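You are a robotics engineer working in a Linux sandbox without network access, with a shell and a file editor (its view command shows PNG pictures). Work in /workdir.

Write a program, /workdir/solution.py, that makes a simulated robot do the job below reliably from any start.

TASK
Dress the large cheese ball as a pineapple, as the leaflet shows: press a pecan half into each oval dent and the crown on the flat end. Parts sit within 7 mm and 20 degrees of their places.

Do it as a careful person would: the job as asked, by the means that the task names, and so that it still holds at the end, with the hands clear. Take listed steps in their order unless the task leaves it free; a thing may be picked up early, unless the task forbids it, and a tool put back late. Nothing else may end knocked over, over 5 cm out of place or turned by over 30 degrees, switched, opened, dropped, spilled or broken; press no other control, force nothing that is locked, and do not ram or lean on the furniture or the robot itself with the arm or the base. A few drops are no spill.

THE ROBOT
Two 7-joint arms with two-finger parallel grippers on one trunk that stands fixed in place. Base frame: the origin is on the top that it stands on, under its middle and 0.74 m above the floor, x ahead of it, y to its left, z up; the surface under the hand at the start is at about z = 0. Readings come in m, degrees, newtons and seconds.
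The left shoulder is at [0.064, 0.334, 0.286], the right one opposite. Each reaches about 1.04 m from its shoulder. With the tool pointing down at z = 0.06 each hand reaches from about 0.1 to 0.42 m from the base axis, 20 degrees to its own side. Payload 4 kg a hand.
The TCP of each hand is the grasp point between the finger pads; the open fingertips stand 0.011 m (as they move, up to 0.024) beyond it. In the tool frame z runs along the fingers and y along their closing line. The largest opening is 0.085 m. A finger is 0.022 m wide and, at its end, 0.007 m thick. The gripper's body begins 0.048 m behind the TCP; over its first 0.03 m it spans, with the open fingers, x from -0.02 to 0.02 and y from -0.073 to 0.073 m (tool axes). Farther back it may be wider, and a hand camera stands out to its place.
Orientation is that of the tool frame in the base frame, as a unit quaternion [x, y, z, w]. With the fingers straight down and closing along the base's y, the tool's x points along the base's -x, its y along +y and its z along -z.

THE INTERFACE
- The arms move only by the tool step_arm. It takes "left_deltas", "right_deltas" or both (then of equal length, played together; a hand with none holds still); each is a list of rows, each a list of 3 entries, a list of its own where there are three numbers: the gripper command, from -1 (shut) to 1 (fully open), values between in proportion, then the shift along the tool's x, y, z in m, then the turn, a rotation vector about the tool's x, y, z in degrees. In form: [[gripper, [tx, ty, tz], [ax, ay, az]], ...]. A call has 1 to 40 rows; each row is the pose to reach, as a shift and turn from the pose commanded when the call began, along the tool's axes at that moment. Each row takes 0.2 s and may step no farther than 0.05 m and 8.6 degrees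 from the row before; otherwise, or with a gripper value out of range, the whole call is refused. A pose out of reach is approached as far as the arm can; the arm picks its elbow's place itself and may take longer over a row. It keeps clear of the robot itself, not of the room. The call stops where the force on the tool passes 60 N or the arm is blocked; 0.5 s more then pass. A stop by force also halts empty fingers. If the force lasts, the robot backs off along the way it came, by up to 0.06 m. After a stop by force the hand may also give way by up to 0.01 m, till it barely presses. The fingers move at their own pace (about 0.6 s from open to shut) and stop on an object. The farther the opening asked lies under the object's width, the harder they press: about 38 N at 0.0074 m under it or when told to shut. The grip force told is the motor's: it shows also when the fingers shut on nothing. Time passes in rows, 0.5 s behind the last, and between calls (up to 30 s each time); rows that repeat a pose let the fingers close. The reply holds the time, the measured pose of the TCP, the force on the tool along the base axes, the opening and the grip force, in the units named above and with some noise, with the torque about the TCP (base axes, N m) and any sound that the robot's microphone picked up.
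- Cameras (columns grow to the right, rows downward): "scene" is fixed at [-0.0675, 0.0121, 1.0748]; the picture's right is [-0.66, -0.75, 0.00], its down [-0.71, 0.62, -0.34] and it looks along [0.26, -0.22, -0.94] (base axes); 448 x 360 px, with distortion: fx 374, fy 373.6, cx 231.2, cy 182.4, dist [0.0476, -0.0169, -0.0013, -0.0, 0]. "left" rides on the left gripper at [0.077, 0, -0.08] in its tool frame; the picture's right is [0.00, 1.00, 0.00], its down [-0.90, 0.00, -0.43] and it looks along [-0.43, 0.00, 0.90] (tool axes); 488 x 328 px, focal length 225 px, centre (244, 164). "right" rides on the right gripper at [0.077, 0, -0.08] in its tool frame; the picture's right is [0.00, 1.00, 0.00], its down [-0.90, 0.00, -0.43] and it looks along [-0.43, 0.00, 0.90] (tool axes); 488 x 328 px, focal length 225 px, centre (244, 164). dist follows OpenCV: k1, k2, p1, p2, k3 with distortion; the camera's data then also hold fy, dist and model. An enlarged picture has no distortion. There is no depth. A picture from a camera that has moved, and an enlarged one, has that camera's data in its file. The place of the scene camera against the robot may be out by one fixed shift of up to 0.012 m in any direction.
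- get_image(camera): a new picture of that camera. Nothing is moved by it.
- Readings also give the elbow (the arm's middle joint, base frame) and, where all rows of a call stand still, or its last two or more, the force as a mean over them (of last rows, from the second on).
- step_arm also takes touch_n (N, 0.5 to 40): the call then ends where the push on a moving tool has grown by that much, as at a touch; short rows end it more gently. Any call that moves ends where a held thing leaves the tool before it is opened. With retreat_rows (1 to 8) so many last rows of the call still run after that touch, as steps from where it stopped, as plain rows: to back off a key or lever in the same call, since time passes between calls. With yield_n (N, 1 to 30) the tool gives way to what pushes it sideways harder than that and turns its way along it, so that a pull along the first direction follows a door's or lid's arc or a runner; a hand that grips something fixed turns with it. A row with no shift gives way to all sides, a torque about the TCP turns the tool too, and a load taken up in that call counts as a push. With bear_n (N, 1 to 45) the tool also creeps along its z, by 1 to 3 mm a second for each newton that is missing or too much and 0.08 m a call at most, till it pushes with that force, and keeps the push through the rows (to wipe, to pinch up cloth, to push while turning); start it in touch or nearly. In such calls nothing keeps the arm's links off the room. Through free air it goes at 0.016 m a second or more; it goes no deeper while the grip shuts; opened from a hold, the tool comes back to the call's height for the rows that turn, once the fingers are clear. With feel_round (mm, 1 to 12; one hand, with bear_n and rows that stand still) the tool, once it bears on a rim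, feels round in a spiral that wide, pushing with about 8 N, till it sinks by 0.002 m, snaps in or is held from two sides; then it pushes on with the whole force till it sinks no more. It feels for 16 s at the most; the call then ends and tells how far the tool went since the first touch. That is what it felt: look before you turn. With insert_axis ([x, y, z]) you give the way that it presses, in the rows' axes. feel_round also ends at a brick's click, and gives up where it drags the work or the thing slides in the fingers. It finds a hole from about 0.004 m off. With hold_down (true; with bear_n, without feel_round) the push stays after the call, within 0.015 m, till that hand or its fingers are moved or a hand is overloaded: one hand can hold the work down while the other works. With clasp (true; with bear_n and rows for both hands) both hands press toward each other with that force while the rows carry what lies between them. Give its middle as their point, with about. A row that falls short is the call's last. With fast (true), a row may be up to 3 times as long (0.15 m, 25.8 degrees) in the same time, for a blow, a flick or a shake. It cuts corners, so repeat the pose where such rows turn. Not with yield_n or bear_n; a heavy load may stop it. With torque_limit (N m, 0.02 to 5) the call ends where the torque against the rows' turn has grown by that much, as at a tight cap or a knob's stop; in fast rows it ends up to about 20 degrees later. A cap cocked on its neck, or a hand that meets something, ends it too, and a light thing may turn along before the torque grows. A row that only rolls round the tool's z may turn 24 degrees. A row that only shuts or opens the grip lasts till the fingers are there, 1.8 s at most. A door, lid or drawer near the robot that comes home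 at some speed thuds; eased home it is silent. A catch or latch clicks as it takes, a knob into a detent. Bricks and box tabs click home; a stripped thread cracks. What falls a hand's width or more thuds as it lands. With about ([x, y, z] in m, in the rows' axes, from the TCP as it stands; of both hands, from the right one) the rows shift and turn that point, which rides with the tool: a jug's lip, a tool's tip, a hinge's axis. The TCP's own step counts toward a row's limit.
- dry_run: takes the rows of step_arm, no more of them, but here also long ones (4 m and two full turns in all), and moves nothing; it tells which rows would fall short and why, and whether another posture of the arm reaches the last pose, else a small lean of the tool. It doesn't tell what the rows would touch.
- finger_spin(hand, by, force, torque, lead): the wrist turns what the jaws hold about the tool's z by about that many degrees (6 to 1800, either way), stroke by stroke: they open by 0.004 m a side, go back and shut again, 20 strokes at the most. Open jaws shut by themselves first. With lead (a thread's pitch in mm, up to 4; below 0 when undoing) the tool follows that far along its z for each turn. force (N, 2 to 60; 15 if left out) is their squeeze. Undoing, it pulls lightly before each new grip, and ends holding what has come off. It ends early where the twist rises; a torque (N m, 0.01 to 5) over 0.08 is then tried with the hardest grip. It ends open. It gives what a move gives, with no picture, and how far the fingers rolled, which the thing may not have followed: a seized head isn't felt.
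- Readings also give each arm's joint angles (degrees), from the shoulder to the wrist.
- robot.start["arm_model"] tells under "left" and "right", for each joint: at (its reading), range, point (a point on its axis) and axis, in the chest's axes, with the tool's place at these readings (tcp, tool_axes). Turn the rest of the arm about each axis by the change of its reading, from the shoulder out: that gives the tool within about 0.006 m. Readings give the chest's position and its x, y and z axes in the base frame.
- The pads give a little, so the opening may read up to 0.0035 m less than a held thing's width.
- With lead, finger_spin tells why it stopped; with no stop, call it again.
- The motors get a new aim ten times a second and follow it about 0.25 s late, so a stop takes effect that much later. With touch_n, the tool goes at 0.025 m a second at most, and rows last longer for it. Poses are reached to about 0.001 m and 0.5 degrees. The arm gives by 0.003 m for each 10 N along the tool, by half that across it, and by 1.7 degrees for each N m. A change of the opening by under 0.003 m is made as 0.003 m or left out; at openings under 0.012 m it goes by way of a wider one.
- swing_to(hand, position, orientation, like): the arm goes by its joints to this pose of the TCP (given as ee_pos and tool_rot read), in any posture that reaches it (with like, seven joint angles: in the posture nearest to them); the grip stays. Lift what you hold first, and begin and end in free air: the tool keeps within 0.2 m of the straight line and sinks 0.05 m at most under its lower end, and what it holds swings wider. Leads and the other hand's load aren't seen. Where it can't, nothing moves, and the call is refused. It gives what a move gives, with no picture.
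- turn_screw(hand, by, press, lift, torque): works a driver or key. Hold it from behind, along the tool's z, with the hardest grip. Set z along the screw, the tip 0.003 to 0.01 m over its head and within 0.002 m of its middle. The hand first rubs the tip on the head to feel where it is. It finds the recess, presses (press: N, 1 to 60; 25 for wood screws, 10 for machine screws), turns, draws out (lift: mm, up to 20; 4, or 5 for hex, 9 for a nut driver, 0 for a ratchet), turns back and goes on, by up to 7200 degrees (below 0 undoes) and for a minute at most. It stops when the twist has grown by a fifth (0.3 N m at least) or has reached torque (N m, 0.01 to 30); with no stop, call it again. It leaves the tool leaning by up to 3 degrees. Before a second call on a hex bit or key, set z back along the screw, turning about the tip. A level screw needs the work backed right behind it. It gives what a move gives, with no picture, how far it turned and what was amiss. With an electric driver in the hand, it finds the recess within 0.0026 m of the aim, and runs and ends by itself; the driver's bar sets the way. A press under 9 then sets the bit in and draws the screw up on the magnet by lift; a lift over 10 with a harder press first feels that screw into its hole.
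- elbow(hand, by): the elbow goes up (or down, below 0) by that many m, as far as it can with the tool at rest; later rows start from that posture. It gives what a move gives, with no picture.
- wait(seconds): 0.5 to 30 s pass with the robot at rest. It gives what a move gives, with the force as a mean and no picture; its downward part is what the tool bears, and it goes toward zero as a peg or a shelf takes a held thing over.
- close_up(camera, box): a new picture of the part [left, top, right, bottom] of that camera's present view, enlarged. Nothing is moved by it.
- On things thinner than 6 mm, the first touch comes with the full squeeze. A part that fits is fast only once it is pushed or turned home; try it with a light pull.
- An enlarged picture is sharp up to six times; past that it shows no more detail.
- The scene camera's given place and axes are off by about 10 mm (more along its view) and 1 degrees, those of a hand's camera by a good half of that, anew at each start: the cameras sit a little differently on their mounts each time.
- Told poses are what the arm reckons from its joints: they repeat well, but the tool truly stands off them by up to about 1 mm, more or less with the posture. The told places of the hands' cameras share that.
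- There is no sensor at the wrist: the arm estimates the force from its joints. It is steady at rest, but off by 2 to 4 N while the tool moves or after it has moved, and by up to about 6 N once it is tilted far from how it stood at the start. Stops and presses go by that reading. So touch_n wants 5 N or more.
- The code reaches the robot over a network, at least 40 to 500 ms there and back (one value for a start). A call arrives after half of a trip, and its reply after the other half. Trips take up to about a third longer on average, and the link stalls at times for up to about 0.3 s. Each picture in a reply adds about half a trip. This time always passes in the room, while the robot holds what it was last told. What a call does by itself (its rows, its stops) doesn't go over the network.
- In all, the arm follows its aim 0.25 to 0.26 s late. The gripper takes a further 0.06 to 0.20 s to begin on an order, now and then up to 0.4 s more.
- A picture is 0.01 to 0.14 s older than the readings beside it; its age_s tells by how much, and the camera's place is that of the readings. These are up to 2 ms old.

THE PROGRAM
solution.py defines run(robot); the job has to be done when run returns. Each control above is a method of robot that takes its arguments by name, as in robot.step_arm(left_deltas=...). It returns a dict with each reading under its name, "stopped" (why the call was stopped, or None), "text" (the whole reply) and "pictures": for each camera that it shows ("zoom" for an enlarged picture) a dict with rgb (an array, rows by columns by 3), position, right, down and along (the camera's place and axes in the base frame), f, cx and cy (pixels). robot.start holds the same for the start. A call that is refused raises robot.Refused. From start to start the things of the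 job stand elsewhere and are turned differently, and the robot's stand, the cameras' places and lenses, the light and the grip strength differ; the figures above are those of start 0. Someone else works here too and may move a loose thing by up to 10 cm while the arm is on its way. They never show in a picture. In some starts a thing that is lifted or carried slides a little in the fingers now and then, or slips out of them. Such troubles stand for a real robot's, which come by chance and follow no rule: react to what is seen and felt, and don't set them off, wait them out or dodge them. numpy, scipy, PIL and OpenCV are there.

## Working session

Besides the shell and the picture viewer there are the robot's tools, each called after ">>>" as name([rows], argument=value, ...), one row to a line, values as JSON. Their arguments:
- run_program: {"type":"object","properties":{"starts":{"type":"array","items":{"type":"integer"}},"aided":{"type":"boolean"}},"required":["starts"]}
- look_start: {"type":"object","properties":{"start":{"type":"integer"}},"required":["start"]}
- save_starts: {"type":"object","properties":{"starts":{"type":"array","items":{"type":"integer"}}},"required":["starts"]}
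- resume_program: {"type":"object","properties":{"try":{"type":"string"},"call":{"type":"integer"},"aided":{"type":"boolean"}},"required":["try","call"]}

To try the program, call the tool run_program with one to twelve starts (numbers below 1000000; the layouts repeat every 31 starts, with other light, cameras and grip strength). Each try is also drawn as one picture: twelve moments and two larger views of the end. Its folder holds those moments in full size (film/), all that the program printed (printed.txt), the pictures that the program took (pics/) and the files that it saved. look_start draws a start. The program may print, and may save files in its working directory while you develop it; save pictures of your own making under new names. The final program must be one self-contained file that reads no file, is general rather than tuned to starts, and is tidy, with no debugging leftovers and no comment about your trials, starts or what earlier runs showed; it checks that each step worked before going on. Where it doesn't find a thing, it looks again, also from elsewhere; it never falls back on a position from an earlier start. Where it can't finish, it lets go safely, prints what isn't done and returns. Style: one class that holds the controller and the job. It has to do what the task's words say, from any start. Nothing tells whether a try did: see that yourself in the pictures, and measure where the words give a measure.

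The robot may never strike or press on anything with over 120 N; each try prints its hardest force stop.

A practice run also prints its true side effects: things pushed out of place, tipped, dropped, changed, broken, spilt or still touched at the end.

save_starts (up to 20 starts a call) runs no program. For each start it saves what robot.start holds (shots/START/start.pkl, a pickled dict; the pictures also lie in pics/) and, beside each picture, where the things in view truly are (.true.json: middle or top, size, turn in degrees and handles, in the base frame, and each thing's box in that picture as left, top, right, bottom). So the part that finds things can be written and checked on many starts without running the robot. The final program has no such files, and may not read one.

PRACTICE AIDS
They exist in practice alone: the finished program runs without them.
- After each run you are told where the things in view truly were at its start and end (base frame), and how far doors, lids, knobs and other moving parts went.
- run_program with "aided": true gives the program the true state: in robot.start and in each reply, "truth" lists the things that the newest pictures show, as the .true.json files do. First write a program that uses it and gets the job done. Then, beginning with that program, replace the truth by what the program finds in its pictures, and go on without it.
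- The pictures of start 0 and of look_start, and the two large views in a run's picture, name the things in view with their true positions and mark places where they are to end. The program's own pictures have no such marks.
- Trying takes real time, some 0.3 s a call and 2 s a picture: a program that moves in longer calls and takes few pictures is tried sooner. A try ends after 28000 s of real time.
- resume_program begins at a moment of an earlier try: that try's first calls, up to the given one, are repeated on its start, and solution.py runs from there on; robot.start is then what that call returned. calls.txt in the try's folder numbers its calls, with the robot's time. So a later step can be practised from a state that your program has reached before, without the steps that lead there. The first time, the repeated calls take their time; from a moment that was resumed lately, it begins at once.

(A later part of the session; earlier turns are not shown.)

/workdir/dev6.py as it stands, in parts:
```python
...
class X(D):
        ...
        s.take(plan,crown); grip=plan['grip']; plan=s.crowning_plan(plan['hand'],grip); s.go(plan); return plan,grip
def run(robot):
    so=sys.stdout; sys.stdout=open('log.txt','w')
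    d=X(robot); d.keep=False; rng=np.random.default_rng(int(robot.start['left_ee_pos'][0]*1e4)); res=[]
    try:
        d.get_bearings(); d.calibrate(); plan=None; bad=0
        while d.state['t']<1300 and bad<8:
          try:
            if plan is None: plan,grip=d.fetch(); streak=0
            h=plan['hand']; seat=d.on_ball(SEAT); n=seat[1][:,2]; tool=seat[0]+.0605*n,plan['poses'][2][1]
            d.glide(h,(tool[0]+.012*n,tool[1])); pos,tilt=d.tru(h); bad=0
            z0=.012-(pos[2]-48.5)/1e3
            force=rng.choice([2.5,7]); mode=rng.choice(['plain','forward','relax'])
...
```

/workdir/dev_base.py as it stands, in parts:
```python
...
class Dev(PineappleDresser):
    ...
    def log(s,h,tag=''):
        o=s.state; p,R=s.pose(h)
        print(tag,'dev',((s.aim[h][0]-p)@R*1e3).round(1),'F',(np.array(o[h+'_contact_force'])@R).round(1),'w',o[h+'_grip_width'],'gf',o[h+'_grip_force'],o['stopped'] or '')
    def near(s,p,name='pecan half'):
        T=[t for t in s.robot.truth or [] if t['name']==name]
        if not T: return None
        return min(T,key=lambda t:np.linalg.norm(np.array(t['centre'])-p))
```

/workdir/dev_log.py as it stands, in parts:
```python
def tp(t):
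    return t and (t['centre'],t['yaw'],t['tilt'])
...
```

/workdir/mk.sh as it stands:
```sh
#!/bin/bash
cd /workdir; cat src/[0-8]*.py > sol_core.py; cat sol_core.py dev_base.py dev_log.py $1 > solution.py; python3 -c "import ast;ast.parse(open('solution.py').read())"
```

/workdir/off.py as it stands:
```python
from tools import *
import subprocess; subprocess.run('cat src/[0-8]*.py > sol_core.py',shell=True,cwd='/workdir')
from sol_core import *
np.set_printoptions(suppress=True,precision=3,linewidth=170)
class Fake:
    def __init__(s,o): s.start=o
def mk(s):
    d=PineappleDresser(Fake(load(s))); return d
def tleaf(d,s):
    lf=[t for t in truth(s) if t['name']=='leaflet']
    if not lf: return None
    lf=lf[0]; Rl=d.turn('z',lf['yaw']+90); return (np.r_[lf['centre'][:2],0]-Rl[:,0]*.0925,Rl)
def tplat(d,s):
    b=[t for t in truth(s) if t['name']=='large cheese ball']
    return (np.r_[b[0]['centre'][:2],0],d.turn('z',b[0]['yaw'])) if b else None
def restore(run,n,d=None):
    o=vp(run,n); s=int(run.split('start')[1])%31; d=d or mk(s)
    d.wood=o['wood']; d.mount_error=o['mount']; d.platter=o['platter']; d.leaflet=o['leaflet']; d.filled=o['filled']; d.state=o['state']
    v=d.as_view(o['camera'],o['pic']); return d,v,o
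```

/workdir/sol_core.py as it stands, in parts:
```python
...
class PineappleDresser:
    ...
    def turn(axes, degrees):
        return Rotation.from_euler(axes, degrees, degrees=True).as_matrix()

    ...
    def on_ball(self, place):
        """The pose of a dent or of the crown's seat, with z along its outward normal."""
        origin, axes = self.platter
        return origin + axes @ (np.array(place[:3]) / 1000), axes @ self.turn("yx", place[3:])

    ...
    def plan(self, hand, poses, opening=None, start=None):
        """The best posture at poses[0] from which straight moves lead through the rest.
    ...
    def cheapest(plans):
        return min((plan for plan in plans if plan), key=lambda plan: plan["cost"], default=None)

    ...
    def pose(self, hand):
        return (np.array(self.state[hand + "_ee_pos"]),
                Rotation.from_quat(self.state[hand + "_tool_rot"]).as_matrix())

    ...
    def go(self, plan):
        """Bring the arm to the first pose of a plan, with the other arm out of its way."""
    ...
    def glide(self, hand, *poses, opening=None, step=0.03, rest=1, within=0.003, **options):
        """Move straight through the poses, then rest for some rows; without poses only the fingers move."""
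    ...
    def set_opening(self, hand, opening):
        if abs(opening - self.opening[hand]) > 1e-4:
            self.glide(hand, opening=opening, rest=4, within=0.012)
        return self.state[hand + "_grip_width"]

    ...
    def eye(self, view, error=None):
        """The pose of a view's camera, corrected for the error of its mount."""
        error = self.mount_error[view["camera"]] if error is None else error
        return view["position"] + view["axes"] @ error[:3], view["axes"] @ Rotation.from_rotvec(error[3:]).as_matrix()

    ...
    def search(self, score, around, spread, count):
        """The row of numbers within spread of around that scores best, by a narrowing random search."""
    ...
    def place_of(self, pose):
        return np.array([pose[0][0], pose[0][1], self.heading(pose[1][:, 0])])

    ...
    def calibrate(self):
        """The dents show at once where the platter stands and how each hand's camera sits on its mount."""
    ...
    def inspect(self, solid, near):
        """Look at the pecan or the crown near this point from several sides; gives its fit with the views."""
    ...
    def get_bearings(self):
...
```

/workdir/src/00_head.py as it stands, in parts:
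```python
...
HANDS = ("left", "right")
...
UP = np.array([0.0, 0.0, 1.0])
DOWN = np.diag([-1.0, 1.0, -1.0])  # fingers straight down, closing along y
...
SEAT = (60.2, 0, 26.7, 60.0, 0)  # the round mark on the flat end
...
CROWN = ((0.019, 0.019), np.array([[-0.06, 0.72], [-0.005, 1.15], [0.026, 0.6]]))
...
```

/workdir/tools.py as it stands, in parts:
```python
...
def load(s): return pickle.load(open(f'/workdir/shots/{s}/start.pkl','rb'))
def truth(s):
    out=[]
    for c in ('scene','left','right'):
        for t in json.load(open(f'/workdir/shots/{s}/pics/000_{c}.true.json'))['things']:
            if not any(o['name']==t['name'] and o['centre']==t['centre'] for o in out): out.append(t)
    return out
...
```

>>> run_program(starts=[0,1,5,7,9,12], aided=true)

```text
start 0: the program ran to its end; ended at 1309 s after 934 calls; force stops 0; side effects: dress crown is still touched; picture: runs/046_start0/film.png
truly, at the start (base frame, m): large cheese ball middle [0.361, -0.223, 0.029], turned -92.0 degrees; pecan half middle [0.399, -0.002, 0.005], turned -148.0 degrees; pecan half middle [0.337, -0.458, 0.013], turned 23.0 degrees; pecan half middle [0.371, 0.065, 0.009], turned -85.0 degrees; pecan half middle [0.166, -0.213, 0.005], turned -157.0 degrees; pecan half middle [0.448, 0.013, 0.005], turned 107.0 degrees; pecan half middle [0.503, -0.594, 0.005], turned -155.0 degrees; pecan half middle [0.415, 0.065, 0.005], turned 32.0 degrees; pecan half middle [0.504, -0.276, 0.005], turned -28.0 degrees; pecan half middle [0.359, 0.248, 0.005], turned 56.0 degrees; pecan half middle [0.5, -0.023, 0.005], turned 40.0 degrees; pecan half middle [0.188, -0.01, 0.005], turned 31.0 degrees; pecan half middle [0.37, -0.524, 0.013], turned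 -26.0 degrees; pineapple crown middle [0.498, -0.497, 0.05], turned 180.0 degrees; pecan board middle [0.344, -0.548, 0.004], turned -99.0 degrees; leaflet middle [0.636, -0.21, 0.133], turned -90.0 degrees
truly, at the end (base frame, m): large cheese ball middle [0.358, -0.221, 0.029], turned -94.0 degrees; pecan half middle [0.399, -0.002, 0.005], turned -148.0 degrees; pecan half middle [0.337, -0.458, 0.013], turned 23.0 degrees; pecan half middle [0.371, 0.065, 0.009], turned -85.0 degrees; pecan half middle [0.166, -0.213, 0.005], turned -157.0 degrees; pecan half middle [0.448, 0.013, 0.005], turned 107.0 degrees; pecan half middle [0.503, -0.594, 0.005], turned -155.0 degrees; pecan half middle [0.415, 0.065, 0.005], turned 32.0 degrees; pecan half middle [0.504, -0.276, 0.005], turned -28.0 degrees; pecan half middle [0.359, 0.248, 0.005], turned 56.0 degrees; pecan half middle [0.127, -0.407, 0.005], turned -128.0 degrees; pecan half middle [0.5, -0.023, 0.005], turned 40.0 degrees; pecan half middle [0.188, -0.01, 0.005], turned 31.0 degrees; pecan half middle [0.37, -0.524, 0.013], turned -26.0 degrees; pineapple crown middle [0.348, -0.323, 0.05], turned 174.0 degrees; pecan board middle [0.344, -0.548, 0.004], turned -99.0 degrees
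[0, 0, 0, 0, 0, 0, 0, 1, 0, 0, 1, 0, 0, 0, 1, 1, 0, 0, 1, 0, 0, 1, 1, 1, 1, 1, 1, 1, 1, 0, 1, 0, 0, 0, 1]

start 1: the program ran to its end; ended at 1321 s after 900 calls; force stops 0; side effects: none; picture: runs/046_start1/film.png
truly, at the start (base frame, m): large cheese ball middle [0.375, -0.21, 0.029], turned -90.0 degrees; pecan half middle [0.158, -0.129, 0.005], turned 64.0 degrees; pecan half middle [0.193, -0.576, 0.005], turned 174.0 degrees; pecan half middle [0.495, 0.14, 0.005], turned 52.0 degrees; pecan half middle [0.572, -0.474, 0.005], turned -88.0 degrees; pecan half middle [0.213, -0.121, 0.005], turned -14.0 degrees; pecan half middle [0.309, -0.706, 0.005], turned -74.0 degrees; pecan half middle [0.261, 0.075, 0.013], turned 71.0 degrees; pecan half middle [0.188, -0.253, 0.005], turned -95.0 degrees; pecan half middle [0.322, 0.073, 0.013], turned 143.0 degrees; pecan half middle [0.499, -0.104, 0.005], turned 82.0 degrees; pecan half middle [0.468, -0.607, 0.005], turned -30.0 degrees; pecan half middle [0.428, 0.24, 0.005], turned -180.0 degrees; pecan half middle [0.356, -0.555, 0.013], turned -49.0 degrees; pineapple crown middle [0.473, -0.508, 0.05], turned -117.0 degrees; leaflet middle [0.624, -0.215, 0.133], turned -91.0 degrees
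truly, at the end (base frame, m): large cheese ball middle [0.376, -0.202, 0.029], turned -91.0 degrees; pecan half middle [0.158, -0.129, 0.005], turned 64.0 degrees; pecan half middle [0.193, -0.576, 0.005], turned 174.0 degrees; pecan half middle [0.495, 0.14, 0.005], turned 52.0 degrees; pecan half middle [0.572, -0.474, 0.005], turned -88.0 degrees; pecan half middle [0.213, -0.121, 0.005], turned -14.0 degrees; pecan half middle [0.309, -0.706, 0.005], turned -74.0 degrees; pecan half middle [0.261, 0.075, 0.013], turned 71.0 degrees; pecan half middle [0.188, -0.253, 0.005], turned -95.0 degrees; pecan half middle [0.322, 0.073, 0.013], turned 143.0 degrees; pecan half middle [0.178, -0.369, 0.005], turned 1.0 degrees; pecan half middle [0.499, -0.104, 0.005], turned 82.0 degrees; pecan half middle [0.468, -0.607, 0.005], turned -30.0 degrees; pecan half middle [0.428, 0.24, 0.005], turned -180.0 degrees; pecan half middle [0.356, -0.555, 0.013], turned -49.0 degrees; pineapple crown middle [0.375, -0.324, 0.035], turned -1.0 degrees
[1, 1, 1, 1, 1, 0, 1, 1, 0, 0, 0, 0, 1, 1, 0, 1, 1, 1, 1, 1, 1, 1, 0, 0, 0, 1, 1, 1, 1, 1, 1, 1, 1, 1, 0, 0, 0]

start 5: the program ran to its end; ended at 1301 s after 951 calls; force stops 0; side effects: dress crown is still touched; picture: runs/046_start5/film.png
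truly, at the start (base frame, m): large cheese ball middle [0.191, 0.047, 0.029], turned -88.0 degrees; pecan half middle [0.397, 0.115, 0.005], turned 16.0 degrees; pecan half middle [0.275, -0.314, 0.013], turned 171.0 degrees; pecan half middle [0.317, 0.323, 0.013], turned -179.0 degrees; pecan half middle [0.315, -0.233, 0.009], turned 11.0 degrees; pecan half middle [0.27, 0.48, 0.013], turned 152.0 degrees; pecan half middle [0.374, -0.342, 0.005], turned 9.0 degrees; pecan half middle [0.398, 0.067, 0.005], turned -23.0 degrees; pecan half middle [0.357, -0.045, 0.005], turned -118.0 degrees; pecan half middle [0.233, 0.443, 0.013], turned 178.0 degrees; pecan half middle [0.395, -0.11, 0.005], turned 6.0 degrees; pecan half middle [0.348, 0.18, 0.005], turned -99.0 degrees; pecan half middle [0.174, -0.291, 0.013], turned 14.0 degrees; pecan half middle [0.315, 0.438, 0.013], turned 1.0 degrees; pecan half middle [0.382, -0.226, 0.005], turned 88.0 degrees; pineapple crown middle [0.265, -0.459, 0.05], turned 65.0 degrees
truly, at the end (base frame, m): large cheese ball middle [0.189, 0.057, 0.029], turned -92.0 degrees; pecan half middle [0.397, 0.115, 0.005], turned 16.0 degrees; pecan half middle [0.275, -0.314, 0.013], turned 171.0 degrees; pecan half middle [0.317, 0.323, 0.013], turned -179.0 degrees; pecan half middle [0.315, -0.233, 0.009], turned 11.0 degrees; pecan half middle [0.374, -0.342, 0.005], turned 9.0 degrees; pecan half middle [0.398, 0.067, 0.005], turned -23.0 degrees; pecan half middle [0.357, -0.045, 0.005], turned -118.0 degrees; pecan half middle [0.395, -0.11, 0.005], turned 6.0 degrees; pecan half middle [0.348, 0.18, 0.005], turned -99.0 degrees; pecan half middle [0.174, -0.291, 0.013], turned 14.0 degrees; pecan half middle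 [0.382, -0.226, 0.005], turned 88.0 degrees; pineapple crown middle [0.185, -0.045, 0.051], turned -60.0 degrees; pecan board middle [0.225, -0.271, 0.004], turned -89.0 degrees; leaflet middle [0.578, -0.001, 0.133], turned -88.0 degrees
[1, 0, 1, 0, 0, 1, 0, 0, 1, 0, 0, 0, 1, 1, 0, 1, 1, 1, 1, 0, 0, 0, 1, 1, 0, 1, 0, 0, 0, 1, 0, 1, 0, 1, 1]

start 7: the program ran to its end; ended at 1327 s after 886 calls; force stops 0; side effects: none; picture: runs/046_start7/film.png
truly, at the start (base frame, m): large cheese ball middle [0.349, -0.163, 0.029], turned -92.0 degrees; pecan half middle [0.276, 0.054, 0.005], turned -166.0 degrees; pecan half middle [0.305, -0.439, 0.013], turned 132.0 degrees; pecan half middle [0.216, 0.265, 0.011], turned 68.0 degrees; pecan half middle [0.115, -0.519, 0.005], turned 35.0 degrees; pecan half middle [0.375, 0.169, 0.005], turned -169.0 degrees; pecan half middle [0.202, -0.298, 0.005], turned -137.0 degrees; pecan half middle [0.122, -0.088, 0.005], turned 76.0 degrees; pecan half middle [0.224, -0.565, 0.013], turned -7.0 degrees; pecan half middle [0.436, 0.052, 0.005], turned 96.0 degrees; pecan half middle [0.342, -0.532, 0.013], turned -66.0 degrees; pecan half middle [0.229, 0.18, 0.013], turned 70.0 degrees; pecan half middle [0.243, -0.638, 0.005], turned 17.0 degrees; pecan half middle [0.271, 0.253, 0.013], turned 171.0 degrees; pecan half middle [0.426, -0.458, 0.005], turned 149.0 degrees; pineapple crown middle [0.446, -0.564, 0.05], turned -98.0 degrees
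truly, at the end (base frame, m): large cheese ball middle [0.347, -0.153, 0.029], turned -93.0 degrees; pecan half middle [0.276, 0.054, 0.005], turned -166.0 degrees; pecan half middle [0.305, -0.439, 0.013], turned 132.0 degrees; pecan half middle [0.216, 0.265, 0.011], turned 68.0 degrees; pecan half middle [0.115, -0.519, 0.005], turned 35.0 degrees; pecan half middle [0.375, 0.169, 0.005], turned -169.0 degrees; pecan half middle [0.202, -0.298, 0.005], turned -137.0 degrees; pecan half middle [0.122, -0.088, 0.005], turned 76.0 degrees; pecan half middle [0.224, -0.565, 0.013], turned -7.0 degrees; pecan half middle [0.436, 0.052, 0.005], turned 96.0 degrees; pecan half middle [0.342, -0.532, 0.013], turned -66.0 degrees; pecan half middle [0.229, 0.18, 0.013], turned 70.0 degrees; pecan half middle [0.243, -0.638, 0.005], turned 17.0 degrees; pecan half middle [0.271, 0.253, 0.013], turned 171.0 degrees; pecan half middle [0.426, -0.458, 0.005], turned 149.0 degrees; pineapple crown middle [0.339, -0.275, 0.036], turned -13.0 degrees
[1, 1, 1, 1, 0, 0, 0, 1, 1, 0, 0, 0, 1, 1, 1, 0, 0, 0, 1, 1, 0, 0, 0, 0, 1, 1, 1, 1, 1, 1, 0, 0, 1, 1, 1, 0, 0]

start 9: the program ran to its end; ended at 1313 s after 970 calls; force stops 0; side effects: dress crown is still touched; picture: runs/046_start9/film.png
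truly, at the start (base frame, m): large cheese ball middle [0.275, -0.21, 0.029], turned -90.0 degrees; pecan half middle [0.113, -0.148, 0.005], turned 123.0 degrees; pecan half middle [0.058, -0.533, 0.005], turned -80.0 degrees; pecan half middle [0.119, -0.202, 0.005], turned 125.0 degrees; pecan half middle [0.258, -0.618, 0.011], turned -137.0 degrees; pecan half middle [0.344, 0.048, 0.005], turned 76.0 degrees; pecan half middle [0.132, -0.577, 0.005], turned 143.0 degrees; pecan half middle [0.079, 0.191, 0.005], turned -92.0 degrees; pecan half middle [-0.02, -0.307, 0.005], turned -64.0 degrees; pecan half middle [0.051, -0.152, 0.005], turned 89.0 degrees; pecan half middle [0.289, -0.681, 0.005], turned 25.0 degrees; pecan half middle [0.249, 0.06, 0.013], turned -146.0 degrees; pecan half middle [0.047, -0.205, 0.005], turned 161.0 degrees; pecan half middle [0.462, 0.037, 0.005], turned 8.0 degrees; pecan half middle [0.184, -0.452, 0.013], turned 79.0 degrees; pineapple crown middle [0.391, -0.575, 0.05], turned 20.0 degrees
truly, at the end (base frame, m): large cheese ball middle [0.279, -0.202, 0.029], turned -86.0 degrees; pecan half middle [0.113, -0.148, 0.005], turned 123.0 degrees; pecan half middle [0.058, -0.533, 0.005], turned -80.0 degrees; pecan half middle [0.119, -0.202, 0.005], turned 125.0 degrees; pecan half middle [0.258, -0.618, 0.011], turned -137.0 degrees; pecan half middle [0.344, 0.048, 0.005], turned 76.0 degrees; pecan half middle [0.132, -0.577, 0.005], turned 143.0 degrees; pecan half middle [0.079, 0.191, 0.005], turned -92.0 degrees; pecan half middle [-0.02, -0.307, 0.005], turned -64.0 degrees; pecan half middle [0.051, -0.152, 0.005], turned 89.0 degrees; pecan half middle [0.289, -0.681, 0.005], turned 25.0 degrees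; pecan half middle [0.249, 0.06, 0.013], turned -146.0 degrees; pecan half middle [0.047, -0.205, 0.005], turned 161.0 degrees; pecan half middle [0.462, 0.037, 0.005], turned 8.0 degrees; pecan half middle [0.184, -0.452, 0.013], turned 79.0 degrees; pineapple crown middle [0.286, -0.303, 0.051], turned -169.0 degrees
[0, 0, 1, 0, 1, 1, 1, 1, 1, 0, 1, 0, 0, 1, 1, 0, 0, 1, 1, 0, 0, 0, 0, 1, 1, 1, 0, 0, 1, 1, 1, 1, 1, 1, 0, 0, 1, 1, 0, 1]

start 12: the program ran to its end; ended at 1358 s after 791 calls; force stops 0; side effects: dress crown is still touched; picture: runs/046_start12/film.png
truly, at the start (base frame, m): large cheese ball middle [0.396, -0.216, 0.029], turned -96.0 degrees; pecan half middle [0.25, 0.164, 0.013], turned 155.0 degrees; pecan half middle [0.426, -0.439, 0.009], turned -102.0 degrees; pecan half middle [0.335, 0.076, 0.013], turned -50.0 degrees; pecan half middle [0.329, -0.702, 0.005], turned -10.0 degrees; pecan half middle [0.186, -0.067, 0.005], turned 175.0 degrees; pecan half middle [0.159, -0.238, 0.005], turned 111.0 degrees; pecan half middle [0.346, 0.024, 0.013], turned 116.0 degrees; pecan half middle [0.155, -0.535, 0.005], turned -24.0 degrees; pecan half middle [0.461, 0.058, 0.005], turned 94.0 degrees; pecan half middle [0.214, -0.303, 0.005], turned 67.0 degrees; pecan half middle [0.225, 0.258, 0.005], turned 94.0 degrees; pecan half middle [0.165, -0.616, 0.005], turned -25.0 degrees; pecan half middle [0.392, 0.147, 0.005], turned 172.0 degrees; pecan half middle [0.25, -0.523, 0.009], turned -138.0 degrees; pineapple crown middle [0.577, -0.489, 0.05], turned 108.0 degrees
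truly, at the end (base frame, m): large cheese ball middle [0.391, -0.201, 0.029], turned -102.0 degrees; pecan half middle [0.25, 0.164, 0.013], turned 155.0 degrees; pecan half middle [0.426, -0.439, 0.009], turned -102.0 degrees; pecan half middle [0.335, 0.076, 0.013], turned -50.0 degrees; pecan half middle [0.329, -0.702, 0.005], turned -10.0 degrees; pecan half middle [0.186, -0.067, 0.005], turned 175.0 degrees; pecan half middle [0.159, -0.238, 0.005], turned 111.0 degrees; pecan half middle [0.346, 0.024, 0.013], turned 116.0 degrees; pecan half middle [0.155, -0.535, 0.005], turned -24.0 degrees; pecan half middle [0.461, 0.058, 0.005], turned 94.0 degrees; pecan half middle [0.214, -0.303, 0.005], turned 67.0 degrees; pecan half middle [0.225, 0.258, 0.005], turned 94.0 degrees; pecan half middle [0.165, -0.616, 0.005], turned -25.0 degrees; pecan half middle [0.392, 0.147, 0.005], turned 172.0 degrees; pecan half middle [0.25, -0.523, 0.009], turned -138.0 degrees; pineapple crown middle [0.369, -0.301, 0.05], turned -3.0 degrees
[1, 1, 0, 1, 1, 1, 0, 0, 1, 0, 1, 1, 1, 0, 0, 1, 1, 1, 0, 1, 1, 1, 0, 0, 1, 1, 0, 0, 1, 1, 1, 1, 0, 1]
```

```bash
cd /workdir && cat > tri.py <<'E'
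import re,glob,sys,numpy as np,collections as C
R=[]
for f in sorted(glob.glob(f'runs/{sys.argv[1]}_*/log.txt')):
    for l in open(f):
        m=re.search(r'TRIAL slant (\S+) force (\S+) (\w+) ok (\d) F \[(.*?)\] lag (\S+) at \[(.*?)\] (\S+) then',l)
        if m: R.append(dict(run=f.split('/')[1],slant=int(m[1]),force=float(m[2]),mode=m[3],ok=int(m[4]),F=np.array(m[5].split(),float),lag=float(m[6]),at=np.array(m[7].split(),float),tilt=float(m[8])))
def tab(*keys):
    D=C.defaultdict(list)
    for r in R: D[tuple(k(r) if callable(k) else r[k] for k in keys)].append(r['ok'])
    print('  '.join('%s %d/%d'%(' '.join(map(str,k)),sum(v),len(v))+';' for k,v in sorted(D.items())))
tab('slant');tab('force');tab('mode');tab('run');tab('force','mode');tab('slant','mode');tab('slant','force');tab(lambda r:int(r['F'][2]));tab(lambda r:int(round(r['F'][0])));tab(lambda r:int(abs(r['F'][1])));tab('tilt');tab(lambda r:int(r['at'][0]));tab(lambda r:int(r['at'][2]))
E
python3 tri.py 046; cat runs/046*/log.txt | grep Setback | sort | uniq -c; cat runs/046*/log.txt | grep -c "take "
```

```text
0 33/45;  15 1/1;  30 24/45;  45 22/52;  60 33/52;  75 1/2;  90 8/21;
2.5 62/108;  7.0 60/110;
forward 48/75;  plain 37/67;  relax 37/76;
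046_start0 15/35;  046_start1 25/37;  046_start12 22/34;  046_start5 17/35;  046_start7 20/37;  046_start9 23/40;
2.5 forward 17/33;  2.5 plain 23/35;  2.5 relax 22/40;  7.0 forward 31/42;  7.0 plain 14/32;  7.0 relax 15/36;
0 forward 12/15;  0 plain 12/16;  0 relax 9/14;  15 relax 1/1;  30 forward 12/18;  30 plain 5/12;  30 relax 7/15;  45 forward 9/19;  45 plain 8/17;  45 relax 5/16;  60 forward 12/14;  60 plain 10/17;  60 relax 11/21;  75 forward 0/1;  75 relax 1/1;  90 forward 3/8;  90 plain 2/5;  90 relax 3/8;
0 2.5 16/22;  0 7.0 17/23;  15 7.0 1/1;  30 2.5 13/25;  30 7.0 11/20;  45 2.5 11/26;  45 7.0 11/26;  60 2.5 17/24;  60 7.0 16/28;  75 2.5 1/1;  75 7.0 0/1;  90 2.5 4/10;  90 7.0 4/11;
2 12/18;  3 24/45;  4 10/23;  5 14/19;  6 8/16;  7 23/46;  8 15/24;  9 16/26;  10 0/1;
-6 1/1;  -5 1/4;  -4 4/10;  -3 7/14;  -2 28/50;  -1 24/43;  0 38/66;  1 14/23;  2 3/5;  3 1/1;  4 1/1;
0 60/106;  1 42/79;  2 16/25;  3 4/7;  4 0/1;
58.0 0/1;  59.0 1/3;  60.0 121/210;  61.0 0/2;  66.0 0/1;  67.0 0/1;
-3 3/6;  -2 11/21;  -1 24/44;  0 51/76;  1 20/46;  2 8/16;  3 1/2;  4 4/6;  12 0/1;
46 5/7;  47 12/32;  48 78/132;  49 26/45;  50 1/2;
      5 Setback no grip fits the crown
     13 Setback the fingers closed on nothing
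113
```

```bash
cd /workdir
cat > t.py <<'E'
from off import *
Ls=pickle.load(open('v/L.pkl','rb'))
for s in range(31):
    d=mk(s); T=truth(s); d.leaflet,d.platter=Ls[s]
    seat=d.on_ball(SEAT); n=seat[1][:,2]; out=[]
    cr=[t for t in T if t['name']=='pineapple crown'][0]; c=np.r_[cr['centre'][:2],.06]
    for sl in (0,15,30,45):
        r=''
        for h in HANDS:
            best=[]
            for side in ((180,155,205,130,230) if sl else (180,150,210)):
              for roll in (0,180):
                R=seat[1]@d.turn('zyz',[roll,sl,side])@DOWN; tool=seat[0]+.0605*n+.015*R[:,2],R
                best.append(d.plan(h,[(tool[0]+.035*n+.03*UP,R),(tool[0]+.015*n,R),tool,(tool[0]+.075*n,R)],.075))
            p=d.cheapest(best)
            if p: r+=h[0]+'%d'%(1e3*p['gap'])
        out.append('%d:%s'%(sl,r))
    d.crown=(c,np.eye(3))
    pick=''.join(h[0] for h in HANDS if any(d.plan(h,[(c+.07*UP,d.turn('z',y)@DOWN),(c-.015*UP,d.turn('z',y)@DOWN)],.078) for y in range(0,360,45)))
    print(s,d.place_of(d.platter).round(2),' '.join(out),'pick',pick,flush=True)
E
python3 t.py; grep -h -B3 "closed on nothing" runs/046*/log.txt | cut -c1-200 | head -40
```

```text
0 [  0.36  -0.22 -92.  ] 0:r32 15:r49 30:r37 45:r37 pick 
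1 [  0.38  -0.21 -90.  ] 0:r32 15:r49 30:r37 45:r46 pick 
2 [  0.41  -0.13 -92.  ] 0:r32 15:r49 30:r37 45:r46 pick 
3 [  0.28  -0.21 -90.  ] 0:r32 15:r31 30:r37 45:r37 pick 
4 [  0.34  -0.12 -47.  ] 0:r32 15:r49 30:r47 45:r46 pick 
5 [  0.19   0.05 -88.  ] 0: 15:l13 30:l47 45:l47r37 pick 
6 [  0.36  -0.22 -92.  ] 0:r32 15:r31 30:r37 45:r37 pick 
7 [  0.35  -0.16 -92.  ] 0:r32 15:r31 30:r37 45:r37 pick 
8 [  0.34  -0.16 -80.  ] 0:r32 15:r49 30:r37 45:r46 pick 
9 [  0.28  -0.21 -90.  ] 0:r32 15:r31 30:r37 45:r37 pick 
10 [  0.36  -0.08 -46.  ] 0:r32 15:r31 30:r37 45:r46 pick 
11 [  0.38  -0.13 -90.  ] 0:r32 15:r31 30:r37 45:r37 pick 
12 [  0.4   -0.22 -96.  ] 0:r32 15:r49 30:r37 45:r46 pick 
13 [   0.33   -0.18 -145.  ] 0: 15: 30: 45: pick 
14 [  0.4   -0.23 -89.  ] 0:r32 15:r49 30:r37 45:r37 pick 
15 [  0.31  -0.17 -89.  ] 0:r32 15:r31 30:r37 45:r46 pick 
16 [  0.38  -0.21 -90.  ] 0:r32 15:r49 30:r37 45:r46 pick 
17 [  0.32  -0.16 -90.  ] 0:r32 15:r31 30:r37 45:r37 pick 
18 [  0.38  -0.21 -90.  ] 0:r32 15:r31 30:r37 45:r46 pick 
19 [  0.37  -0.21 -91.  ] 0:r32 15:r49 30:r37 45:r46 pick 
20 [  0.33  -0.16 -89.  ] 0:r32 15:r31 30:r37 45:r46 pick 
21 [  0.34  -0.15 -93.  ] 0:r32 15:r31 30:r37 45:r37 pick 
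22 [  0.39  -0.22 -88.  ] 0:r32 15:r31 30:r37 45:r46 pick 
23 [  0.33  -0.17 -85.  ] 0:r32 15:r31 30:r37 45:r37 pick 
24 [  0.38  -0.22 -94.  ] 0:r32 15:r49 30:r37 45:r46 pick 
25 [  0.3   -0.15 -99.  ] 0: 15:r31 30:r37 45:r37 pick 
26 [ 0.27 -0.05 15.  ] 0: 15:l13 30:l57r47 45:l46r46 pick 
27 [  0.39  -0.23 -97.  ] 0:r32 15:r49 30:r37 45:r37 pick 
28 [ 0.3  -0.06 94.  ] 0: 15:r42 30:l37r57 45:l46r55 pick 
29 [  0.27  -0.22 -92.  ] 0:r32 15:r31 30:r37 45:r37 pick 
30 [  0.39  -0.21 -87.  ] 0:r32 15:r49 30:r37 45:r46 pick 
[198 c120 p41] inspect crown [ 0.357 -0.335  0.057] hints 9
[207 c127 p45]    -> [ 0.3579 -0.3154  0.0309] yaw 89 tilt 90 flat True mis 2.37 [0.158 0.117 0.138] true ([0.357, -0.343, 0.035], 2.0, 89)
[207 c127 p45] take right cost 1.2 gap 0.0120 w 0.0540 tilt 0 clear 0.013 90
Setback the fingers closed on nothing
--
[331 c219 p70] inspect crown [ 0.351 -0.336  0.057] hints 10
[341 c226 p74]    -> [ 0.3533 -0.3156  0.0312] yaw 88 tilt 90 flat True mis 2.68 [0.153 0.114 0.138] true ([0.352, -0.343, 0.035], -5.0, 90)
[341 c226 p74] take right cost 0.6 gap 0.0120 w 0.0540 tilt 30 clear 0.011 60
Setback the fingers closed on nothing
--
[646 c451 p130] inspect crown [ 0.351 -0.334  0.057] hints 10
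[656 c458 p134]    -> [ 0.3529 -0.3171  0.0378] yaw 87 tilt 74 flat True mis 3.11 [0.149 0.11  0.146] true ([0.351, -0.342, 0.035], -9.0, 91)
[656 c458 p134] take right cost 0.0 gap 0.0120 w 0.0540 tilt 30 clear 0.013 45
Setback the fingers closed on nothing
--
[793 c558 p158] inspect crown [ 0.351 -0.334  0.057] hints 12
[802 c565 p162]    -> [ 0.3525 -0.3159  0.0308] yaw 86 tilt 92 flat True mis 2.51 [0.164 0.119 0.179] true ([0.351, -0.341, 0.035], 172.0, 89)
[802 c565 p162] take right cost 1.2 gap 0.0120 w 0.0540 tilt 17 clear 0.013 75
Setback the fingers closed on nothing
--
[319 c210 p52] inspect crown [ 0.375 -0.322  0.057] hints 10
[331 c218 p56]    -> [ 0.3598 -0.3084  0.0424] yaw 89 tilt 69 flat True mis 2.68 [0.116 0.081 0.112] true ([0.36, -0.331, 0.036], 11.0, 97)
[331 c218 p56] take right cost 0.0 gap 0.0120 w 0.0540 tilt 24 clear 0.013 45
Setback the fingers closed on nothing
--
[444 c290 p74] inspect crown [ 0.375 -0.322  0.057] hints 10
[453 c297 p78]    -> [ 0.374  -0.3     0.0313] yaw 91 tilt 88 flat True mis 2.27 [0.131 0.098 0.131] true ([0.374, -0.328, 0.035], 0.0, 90)
[453 c297 p78] take right cost 0.6 gap 0.0120 w 0.0540 tilt 28 clear 0.013 60
Setback the fingers closed on nothing
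--
[605 c403 p103] inspect crown [ 0.372 -0.32   0.057] hints 11
[615 c410 p107]    -> [ 0.3719 -0.303   0.0363] yaw 90 tilt 76 flat True mis 2.49 [0.126 0.104 0.143] true ([0.372, -0.329, 0.035], 1.0, 92)
[615 c410 p107] take right cost 0.0 gap 0.0120 w 0.0540 tilt 31 clear 0.013 45
Setback the fingers closed on nothing
--
[859 c586 p146] inspect crown [ 0.372 -0.32   0.057] hints 12
[869 c593 p150]    -> [ 0.3723 -0.3029  0.0363] yaw 89 tilt 76 flat True mis 2.89 [0.125 0.115 0.15 ] true ([0.372, -0.328, 0.035], 0.0, 92)
[869 c593 p150] take right cost 0.0 gap 0.0120 w 0.0540 tilt 31 clear 0.013 45
Setback the fingers closed on nothing
--
```

```bash
cd /workdir && cat > dev7.py <<'E'
import sys
exec(open('/dev/null').read())
def run(robot):
    d=X(robot); d.keep=False
    try:
        d.get_bearings(); d.calibrate()
        crown=d.inspect(CROWN,d.crown[0]); d.crown=crown['pose']; c=d.crown[0]
        for sl in (30,15,0):
            Rs=[d.turn('zyz',[r,sl,s])@DOWN for s in range(0,360,30) for r in (0,180)]
            plan=d.cheapest(d.plan('right',[(c+.08*UP,R),(c+.02*R[:,2],R)],.078) for R in Rs); R=plan['poses'][0][1]; h='right'
            d.set_opening(h,.078); d.go(plan)
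            sup=np.hypot(.027*np.sin(np.radians(sl)),.04*np.cos(np.radians(sl)))
            tip=np.array([.027**2,.027**2,.04**2])*-R[:,2]/sup   # touching point
            base=c+(.048-sup)*R[:,2]
            d.glide(h,(base+.006*UP,R),rest=3); F0=np.array(d.state[h+'_contact_force']); out=[]
            for z in np.arange(.004,-.02,-.001):
                d.glide(h,(base+z*UP,R),rest=2,within=.015); F=np.array(d.state[h+'_contact_force'])-F0; lag=d.pose(h)[0][2]-d.aim[h][0][2]
                out.append('%.0f:%.0f'%(1e3*z,F[2]))
                if F[2]>4 and lag>.001: break
            d.robot.get_image(camera=h); t=d.near(c,'pineapple crown')
            print(sl,' '.join(out),'depth',((d.pose(h)[0]-c)@R*1e3).round(1),'c',c,tp(t),d.state[h+'_torque'])
            d.glide(h,(c+.08*UP,R),within=.01)
    except Exception: traceback.print_exc(file=sys.stdout)
E
python3 - <<'E'
s=open('/workdir/dev6.py').read(); i=s.index('def run(robot)')
open('/workdir/dev_x.py','w').write(s[:i]); open('/workdir/dev6.py','w').write(s[i:])
s=open('/workdir/dev7.py').read().replace("exec(open('/dev/null').read())\n","").replace("    d=X(robot); d.keep=False\n","    d=X(robot); d.keep=False; d.say=lambda *a:0\n"); open('/workdir/dev7.py','w').write(s)
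E
./mk.sh "dev_x.py dev7.py"
```

```text
(no output)
```

>>> run_program(starts=[7], aided=true)

```text
start 7: the program ran to its end; ended at 73 s after 35 calls; force stops 0; side effects: none; picture: runs/047_start7/film.png
truly, at the start (base frame, m): large cheese ball middle [0.349, -0.163, 0.029], turned -92.0 degrees; pecan half middle [0.276, 0.054, 0.005], turned -166.0 degrees; pecan half middle [0.305, -0.439, 0.013], turned 132.0 degrees; pecan half middle [0.216, 0.265, 0.011], turned 68.0 degrees; pecan half middle [0.115, -0.519, 0.005], turned 35.0 degrees; pecan half middle [0.375, 0.169, 0.005], turned -169.0 degrees; pecan half middle [0.202, -0.298, 0.005], turned -137.0 degrees; pecan half middle [0.122, -0.088, 0.005], turned 76.0 degrees; pecan half middle [0.224, -0.565, 0.013], turned -7.0 degrees; pecan half middle [0.436, 0.052, 0.005], turned 96.0 degrees; pecan half middle [0.342, -0.532, 0.013], turned -66.0 degrees; pecan half middle [0.229, 0.18, 0.013], turned 70.0 degrees; pecan half middle [0.243, -0.638, 0.005], turned 17.0 degrees; pecan half middle [0.271, 0.253, 0.013], turned 171.0 degrees; pecan half middle [0.426, -0.458, 0.005], turned 149.0 degrees; pineapple crown middle [0.446, -0.564, 0.05], turned -98.0 degrees
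truly, at the end (base frame, m): large cheese ball middle [0.349, -0.163, 0.029], turned -92.0 degrees; pecan half middle [0.276, 0.054, 0.005], turned -166.0 degrees; pecan half middle [0.305, -0.439, 0.013], turned 132.0 degrees; pecan half middle [0.216, 0.265, 0.011], turned 68.0 degrees; pecan half middle [0.115, -0.519, 0.005], turned 35.0 degrees; pecan half middle [0.375, 0.169, 0.005], turned -169.0 degrees; pecan half middle [0.202, -0.298, 0.005], turned -137.0 degrees; pecan half middle [0.122, -0.088, 0.005], turned 76.0 degrees; pecan half middle [0.224, -0.565, 0.013], turned -7.0 degrees; pecan half middle [0.436, 0.052, 0.005], turned 96.0 degrees; pecan half middle [0.342, -0.532, 0.013], turned -66.0 degrees; pecan half middle [0.229, 0.18, 0.013], turned 70.0 degrees; pecan half middle [0.243, -0.638, 0.005], turned 17.0 degrees; pecan half middle [0.271, 0.253, 0.013], turned 171.0 degrees; pecan half middle [0.426, -0.458, 0.005], turned 149.0 degrees; pineapple crown middle [0.446, -0.564, 0.05], turned -98.0 degrees
Traceback (most recent call last):
  File "solution.py", line 1703, in run
    plan=d.cheapest(d.plan('right',[(c+.08*UP,R),(c+.02*R[:,2],R)],.078) for R in Rs); R=plan['poses'][0][1]; h='right'
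                                                                                         ~~~~^^^^^^^^^
TypeError: 'NoneType' object is not subscriptable
```

```bash
cd /workdir && python3 - <<'E'
s=open('/workdir/dev7.py').read()
s=s.replace("            plan=d.cheapest(","            d.crown=None; plan=d.cheapest(").replace("            d.set_opening(h,.078); d.go(plan)","            d.crown=crown['pose']; d.set_opening(h,.078); d.go(plan)")
open('/workdir/dev7.py','w').write(s)
E
./mk.sh "dev_x.py dev7.py"
```

```text
(no output)
```

>>> run_program(starts=[7], aided=true)

```text
start 7: the program ran to its end; ended at 73 s after 36 calls; force stops 0; side effects: none; picture: runs/048_start7/film.png
truly, at the start (base frame, m): large cheese ball middle [0.349, -0.163, 0.029], turned -92.0 degrees; pecan half middle [0.276, 0.054, 0.005], turned -166.0 degrees; pecan half middle [0.305, -0.439, 0.013], turned 132.0 degrees; pecan half middle [0.216, 0.265, 0.011], turned 68.0 degrees; pecan half middle [0.115, -0.519, 0.005], turned 35.0 degrees; pecan half middle [0.375, 0.169, 0.005], turned -169.0 degrees; pecan half middle [0.202, -0.298, 0.005], turned -137.0 degrees; pecan half middle [0.122, -0.088, 0.005], turned 76.0 degrees; pecan half middle [0.224, -0.565, 0.013], turned -7.0 degrees; pecan half middle [0.436, 0.052, 0.005], turned 96.0 degrees; pecan half middle [0.342, -0.532, 0.013], turned -66.0 degrees; pecan half middle [0.229, 0.18, 0.013], turned 70.0 degrees; pecan half middle [0.243, -0.638, 0.005], turned 17.0 degrees; pecan half middle [0.271, 0.253, 0.013], turned 171.0 degrees; pecan half middle [0.426, -0.458, 0.005], turned 149.0 degrees; pineapple crown middle [0.446, -0.564, 0.05], turned -98.0 degrees
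truly, at the end (base frame, m): large cheese ball middle [0.349, -0.163, 0.029], turned -92.0 degrees; pecan half middle [0.276, 0.054, 0.005], turned -166.0 degrees; pecan half middle [0.305, -0.439, 0.013], turned 132.0 degrees; pecan half middle [0.216, 0.265, 0.011], turned 68.0 degrees; pecan half middle [0.115, -0.519, 0.005], turned 35.0 degrees; pecan half middle [0.375, 0.169, 0.005], turned -169.0 degrees; pecan half middle [0.202, -0.298, 0.005], turned -137.0 degrees; pecan half middle [0.122, -0.088, 0.005], turned 76.0 degrees; pecan half middle [0.224, -0.565, 0.013], turned -7.0 degrees; pecan half middle [0.436, 0.052, 0.005], turned 96.0 degrees; pecan half middle [0.342, -0.532, 0.013], turned -66.0 degrees; pecan half middle [0.229, 0.18, 0.013], turned 70.0 degrees; pecan half middle [0.243, -0.638, 0.005], turned 17.0 degrees; pecan half middle [0.271, 0.253, 0.013], turned 171.0 degrees; pecan half middle [0.426, -0.458, 0.005], turned 149.0 degrees; pineapple crown middle [0.446, -0.564, 0.05], turned -98.0 degrees
Traceback (most recent call last):
  File "solution.py", line 1704, in run
    d.crown=crown['pose']; d.set_opening(h,.078); d.go(plan)
                                                  ~~~~^^^^^^
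  File "solution.py", line 486, in go
    self.park(OTHER[hand], plan)
    ~~~~~~~~~^^^^^^^^^^^^^^^^^^^
  File "solution.py", line 1669, in park
    def park(s,h,w=None): s.say('park',h); super().park(h,w)
                                           ~~~~~~~~~~~~^^^^^
  File "solution.py", line 525, in park
    raise Setback(f"nowhere to park the {hand} arm")
<run_path>.Setback: nowhere to park the left arm
```

```bash
cd /workdir && sed -i "s/d.set_opening(h,.078); d.go(plan)/d.set_opening(h,.078); d.go(d.plan(h,plan['poses'][:1],.078,plan['q']))/" dev7.py && ./mk.sh "dev_x.py dev7.py"
```

```text
(no output)
```

>>> run_program(starts=[7], aided=true)

```text
start 7: the program ran to its end; ended at 122 s after 69 calls; force stops 0; side effects: none; picture: runs/049_start7/film.png
truly, at the start (base frame, m): large cheese ball middle [0.349, -0.163, 0.029], turned -92.0 degrees; pecan half middle [0.276, 0.054, 0.005], turned -166.0 degrees; pecan half middle [0.305, -0.439, 0.013], turned 132.0 degrees; pecan half middle [0.216, 0.265, 0.011], turned 68.0 degrees; pecan half middle [0.115, -0.519, 0.005], turned 35.0 degrees; pecan half middle [0.375, 0.169, 0.005], turned -169.0 degrees; pecan half middle [0.202, -0.298, 0.005], turned -137.0 degrees; pecan half middle [0.122, -0.088, 0.005], turned 76.0 degrees; pecan half middle [0.224, -0.565, 0.013], turned -7.0 degrees; pecan half middle [0.436, 0.052, 0.005], turned 96.0 degrees; pecan half middle [0.342, -0.532, 0.013], turned -66.0 degrees; pecan half middle [0.229, 0.18, 0.013], turned 70.0 degrees; pecan half middle [0.243, -0.638, 0.005], turned 17.0 degrees; pecan half middle [0.271, 0.253, 0.013], turned 171.0 degrees; pecan half middle [0.426, -0.458, 0.005], turned 149.0 degrees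; pineapple crown middle [0.446, -0.564, 0.05], turned -98.0 degrees
truly, at the end (base frame, m): large cheese ball middle [0.349, -0.163, 0.029], turned -92.0 degrees; pecan half middle [0.276, 0.054, 0.005], turned -166.0 degrees; pecan half middle [0.305, -0.439, 0.013], turned 132.0 degrees; pecan half middle [0.216, 0.265, 0.011], turned 68.0 degrees; pecan half middle [0.115, -0.519, 0.005], turned 35.0 degrees; pecan half middle [0.375, 0.169, 0.005], turned -169.0 degrees; pecan half middle [0.202, -0.298, 0.005], turned -137.0 degrees; pecan half middle [0.122, -0.088, 0.005], turned 76.0 degrees; pecan half middle [0.224, -0.565, 0.013], turned -7.0 degrees; pecan half middle [0.436, 0.052, 0.005], turned 96.0 degrees; pecan half middle [0.342, -0.532, 0.013], turned -66.0 degrees; pecan half middle [0.229, 0.18, 0.013], turned 70.0 degrees; pecan half middle [0.243, -0.638, 0.005], turned 17.0 degrees; pecan half middle [0.271, 0.253, 0.013], turned 171.0 degrees; pecan half middle [0.426, -0.458, 0.005], turned 149.0 degrees; pineapple crown middle [0.446, -0.564, 0.05], turned -98.0 degrees
30 4:-0 3:-0 2:-1 1:-0 0:1 -1:3 -2:5 depth [-0.6 -0.4 11.3] c [ 0.4464 -0.5636  0.0603] ([0.446, -0.564, 0.05], -98.0, 0) [0.13, -0.23, 0.08]
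15 4:-0 3:0 2:0 1:0 0:2 -1:5 depth [-0.1 -0.2  8. ] c [ 0.4464 -0.5636  0.0603] ([0.446, -0.564, 0.05], -98.0, 0) [0.19, -0.38, 0.01]
0 4:0 3:0 2:-1 1:-0 0:1 -1:2 -2:3 -3:5 depth [-0.1 -0.5  8.7] c [ 0.4464 -0.5636  0.0603] ([0.446, -0.564, 0.05], -98.0, 0) [0.23, 0.06, -0.01]
```

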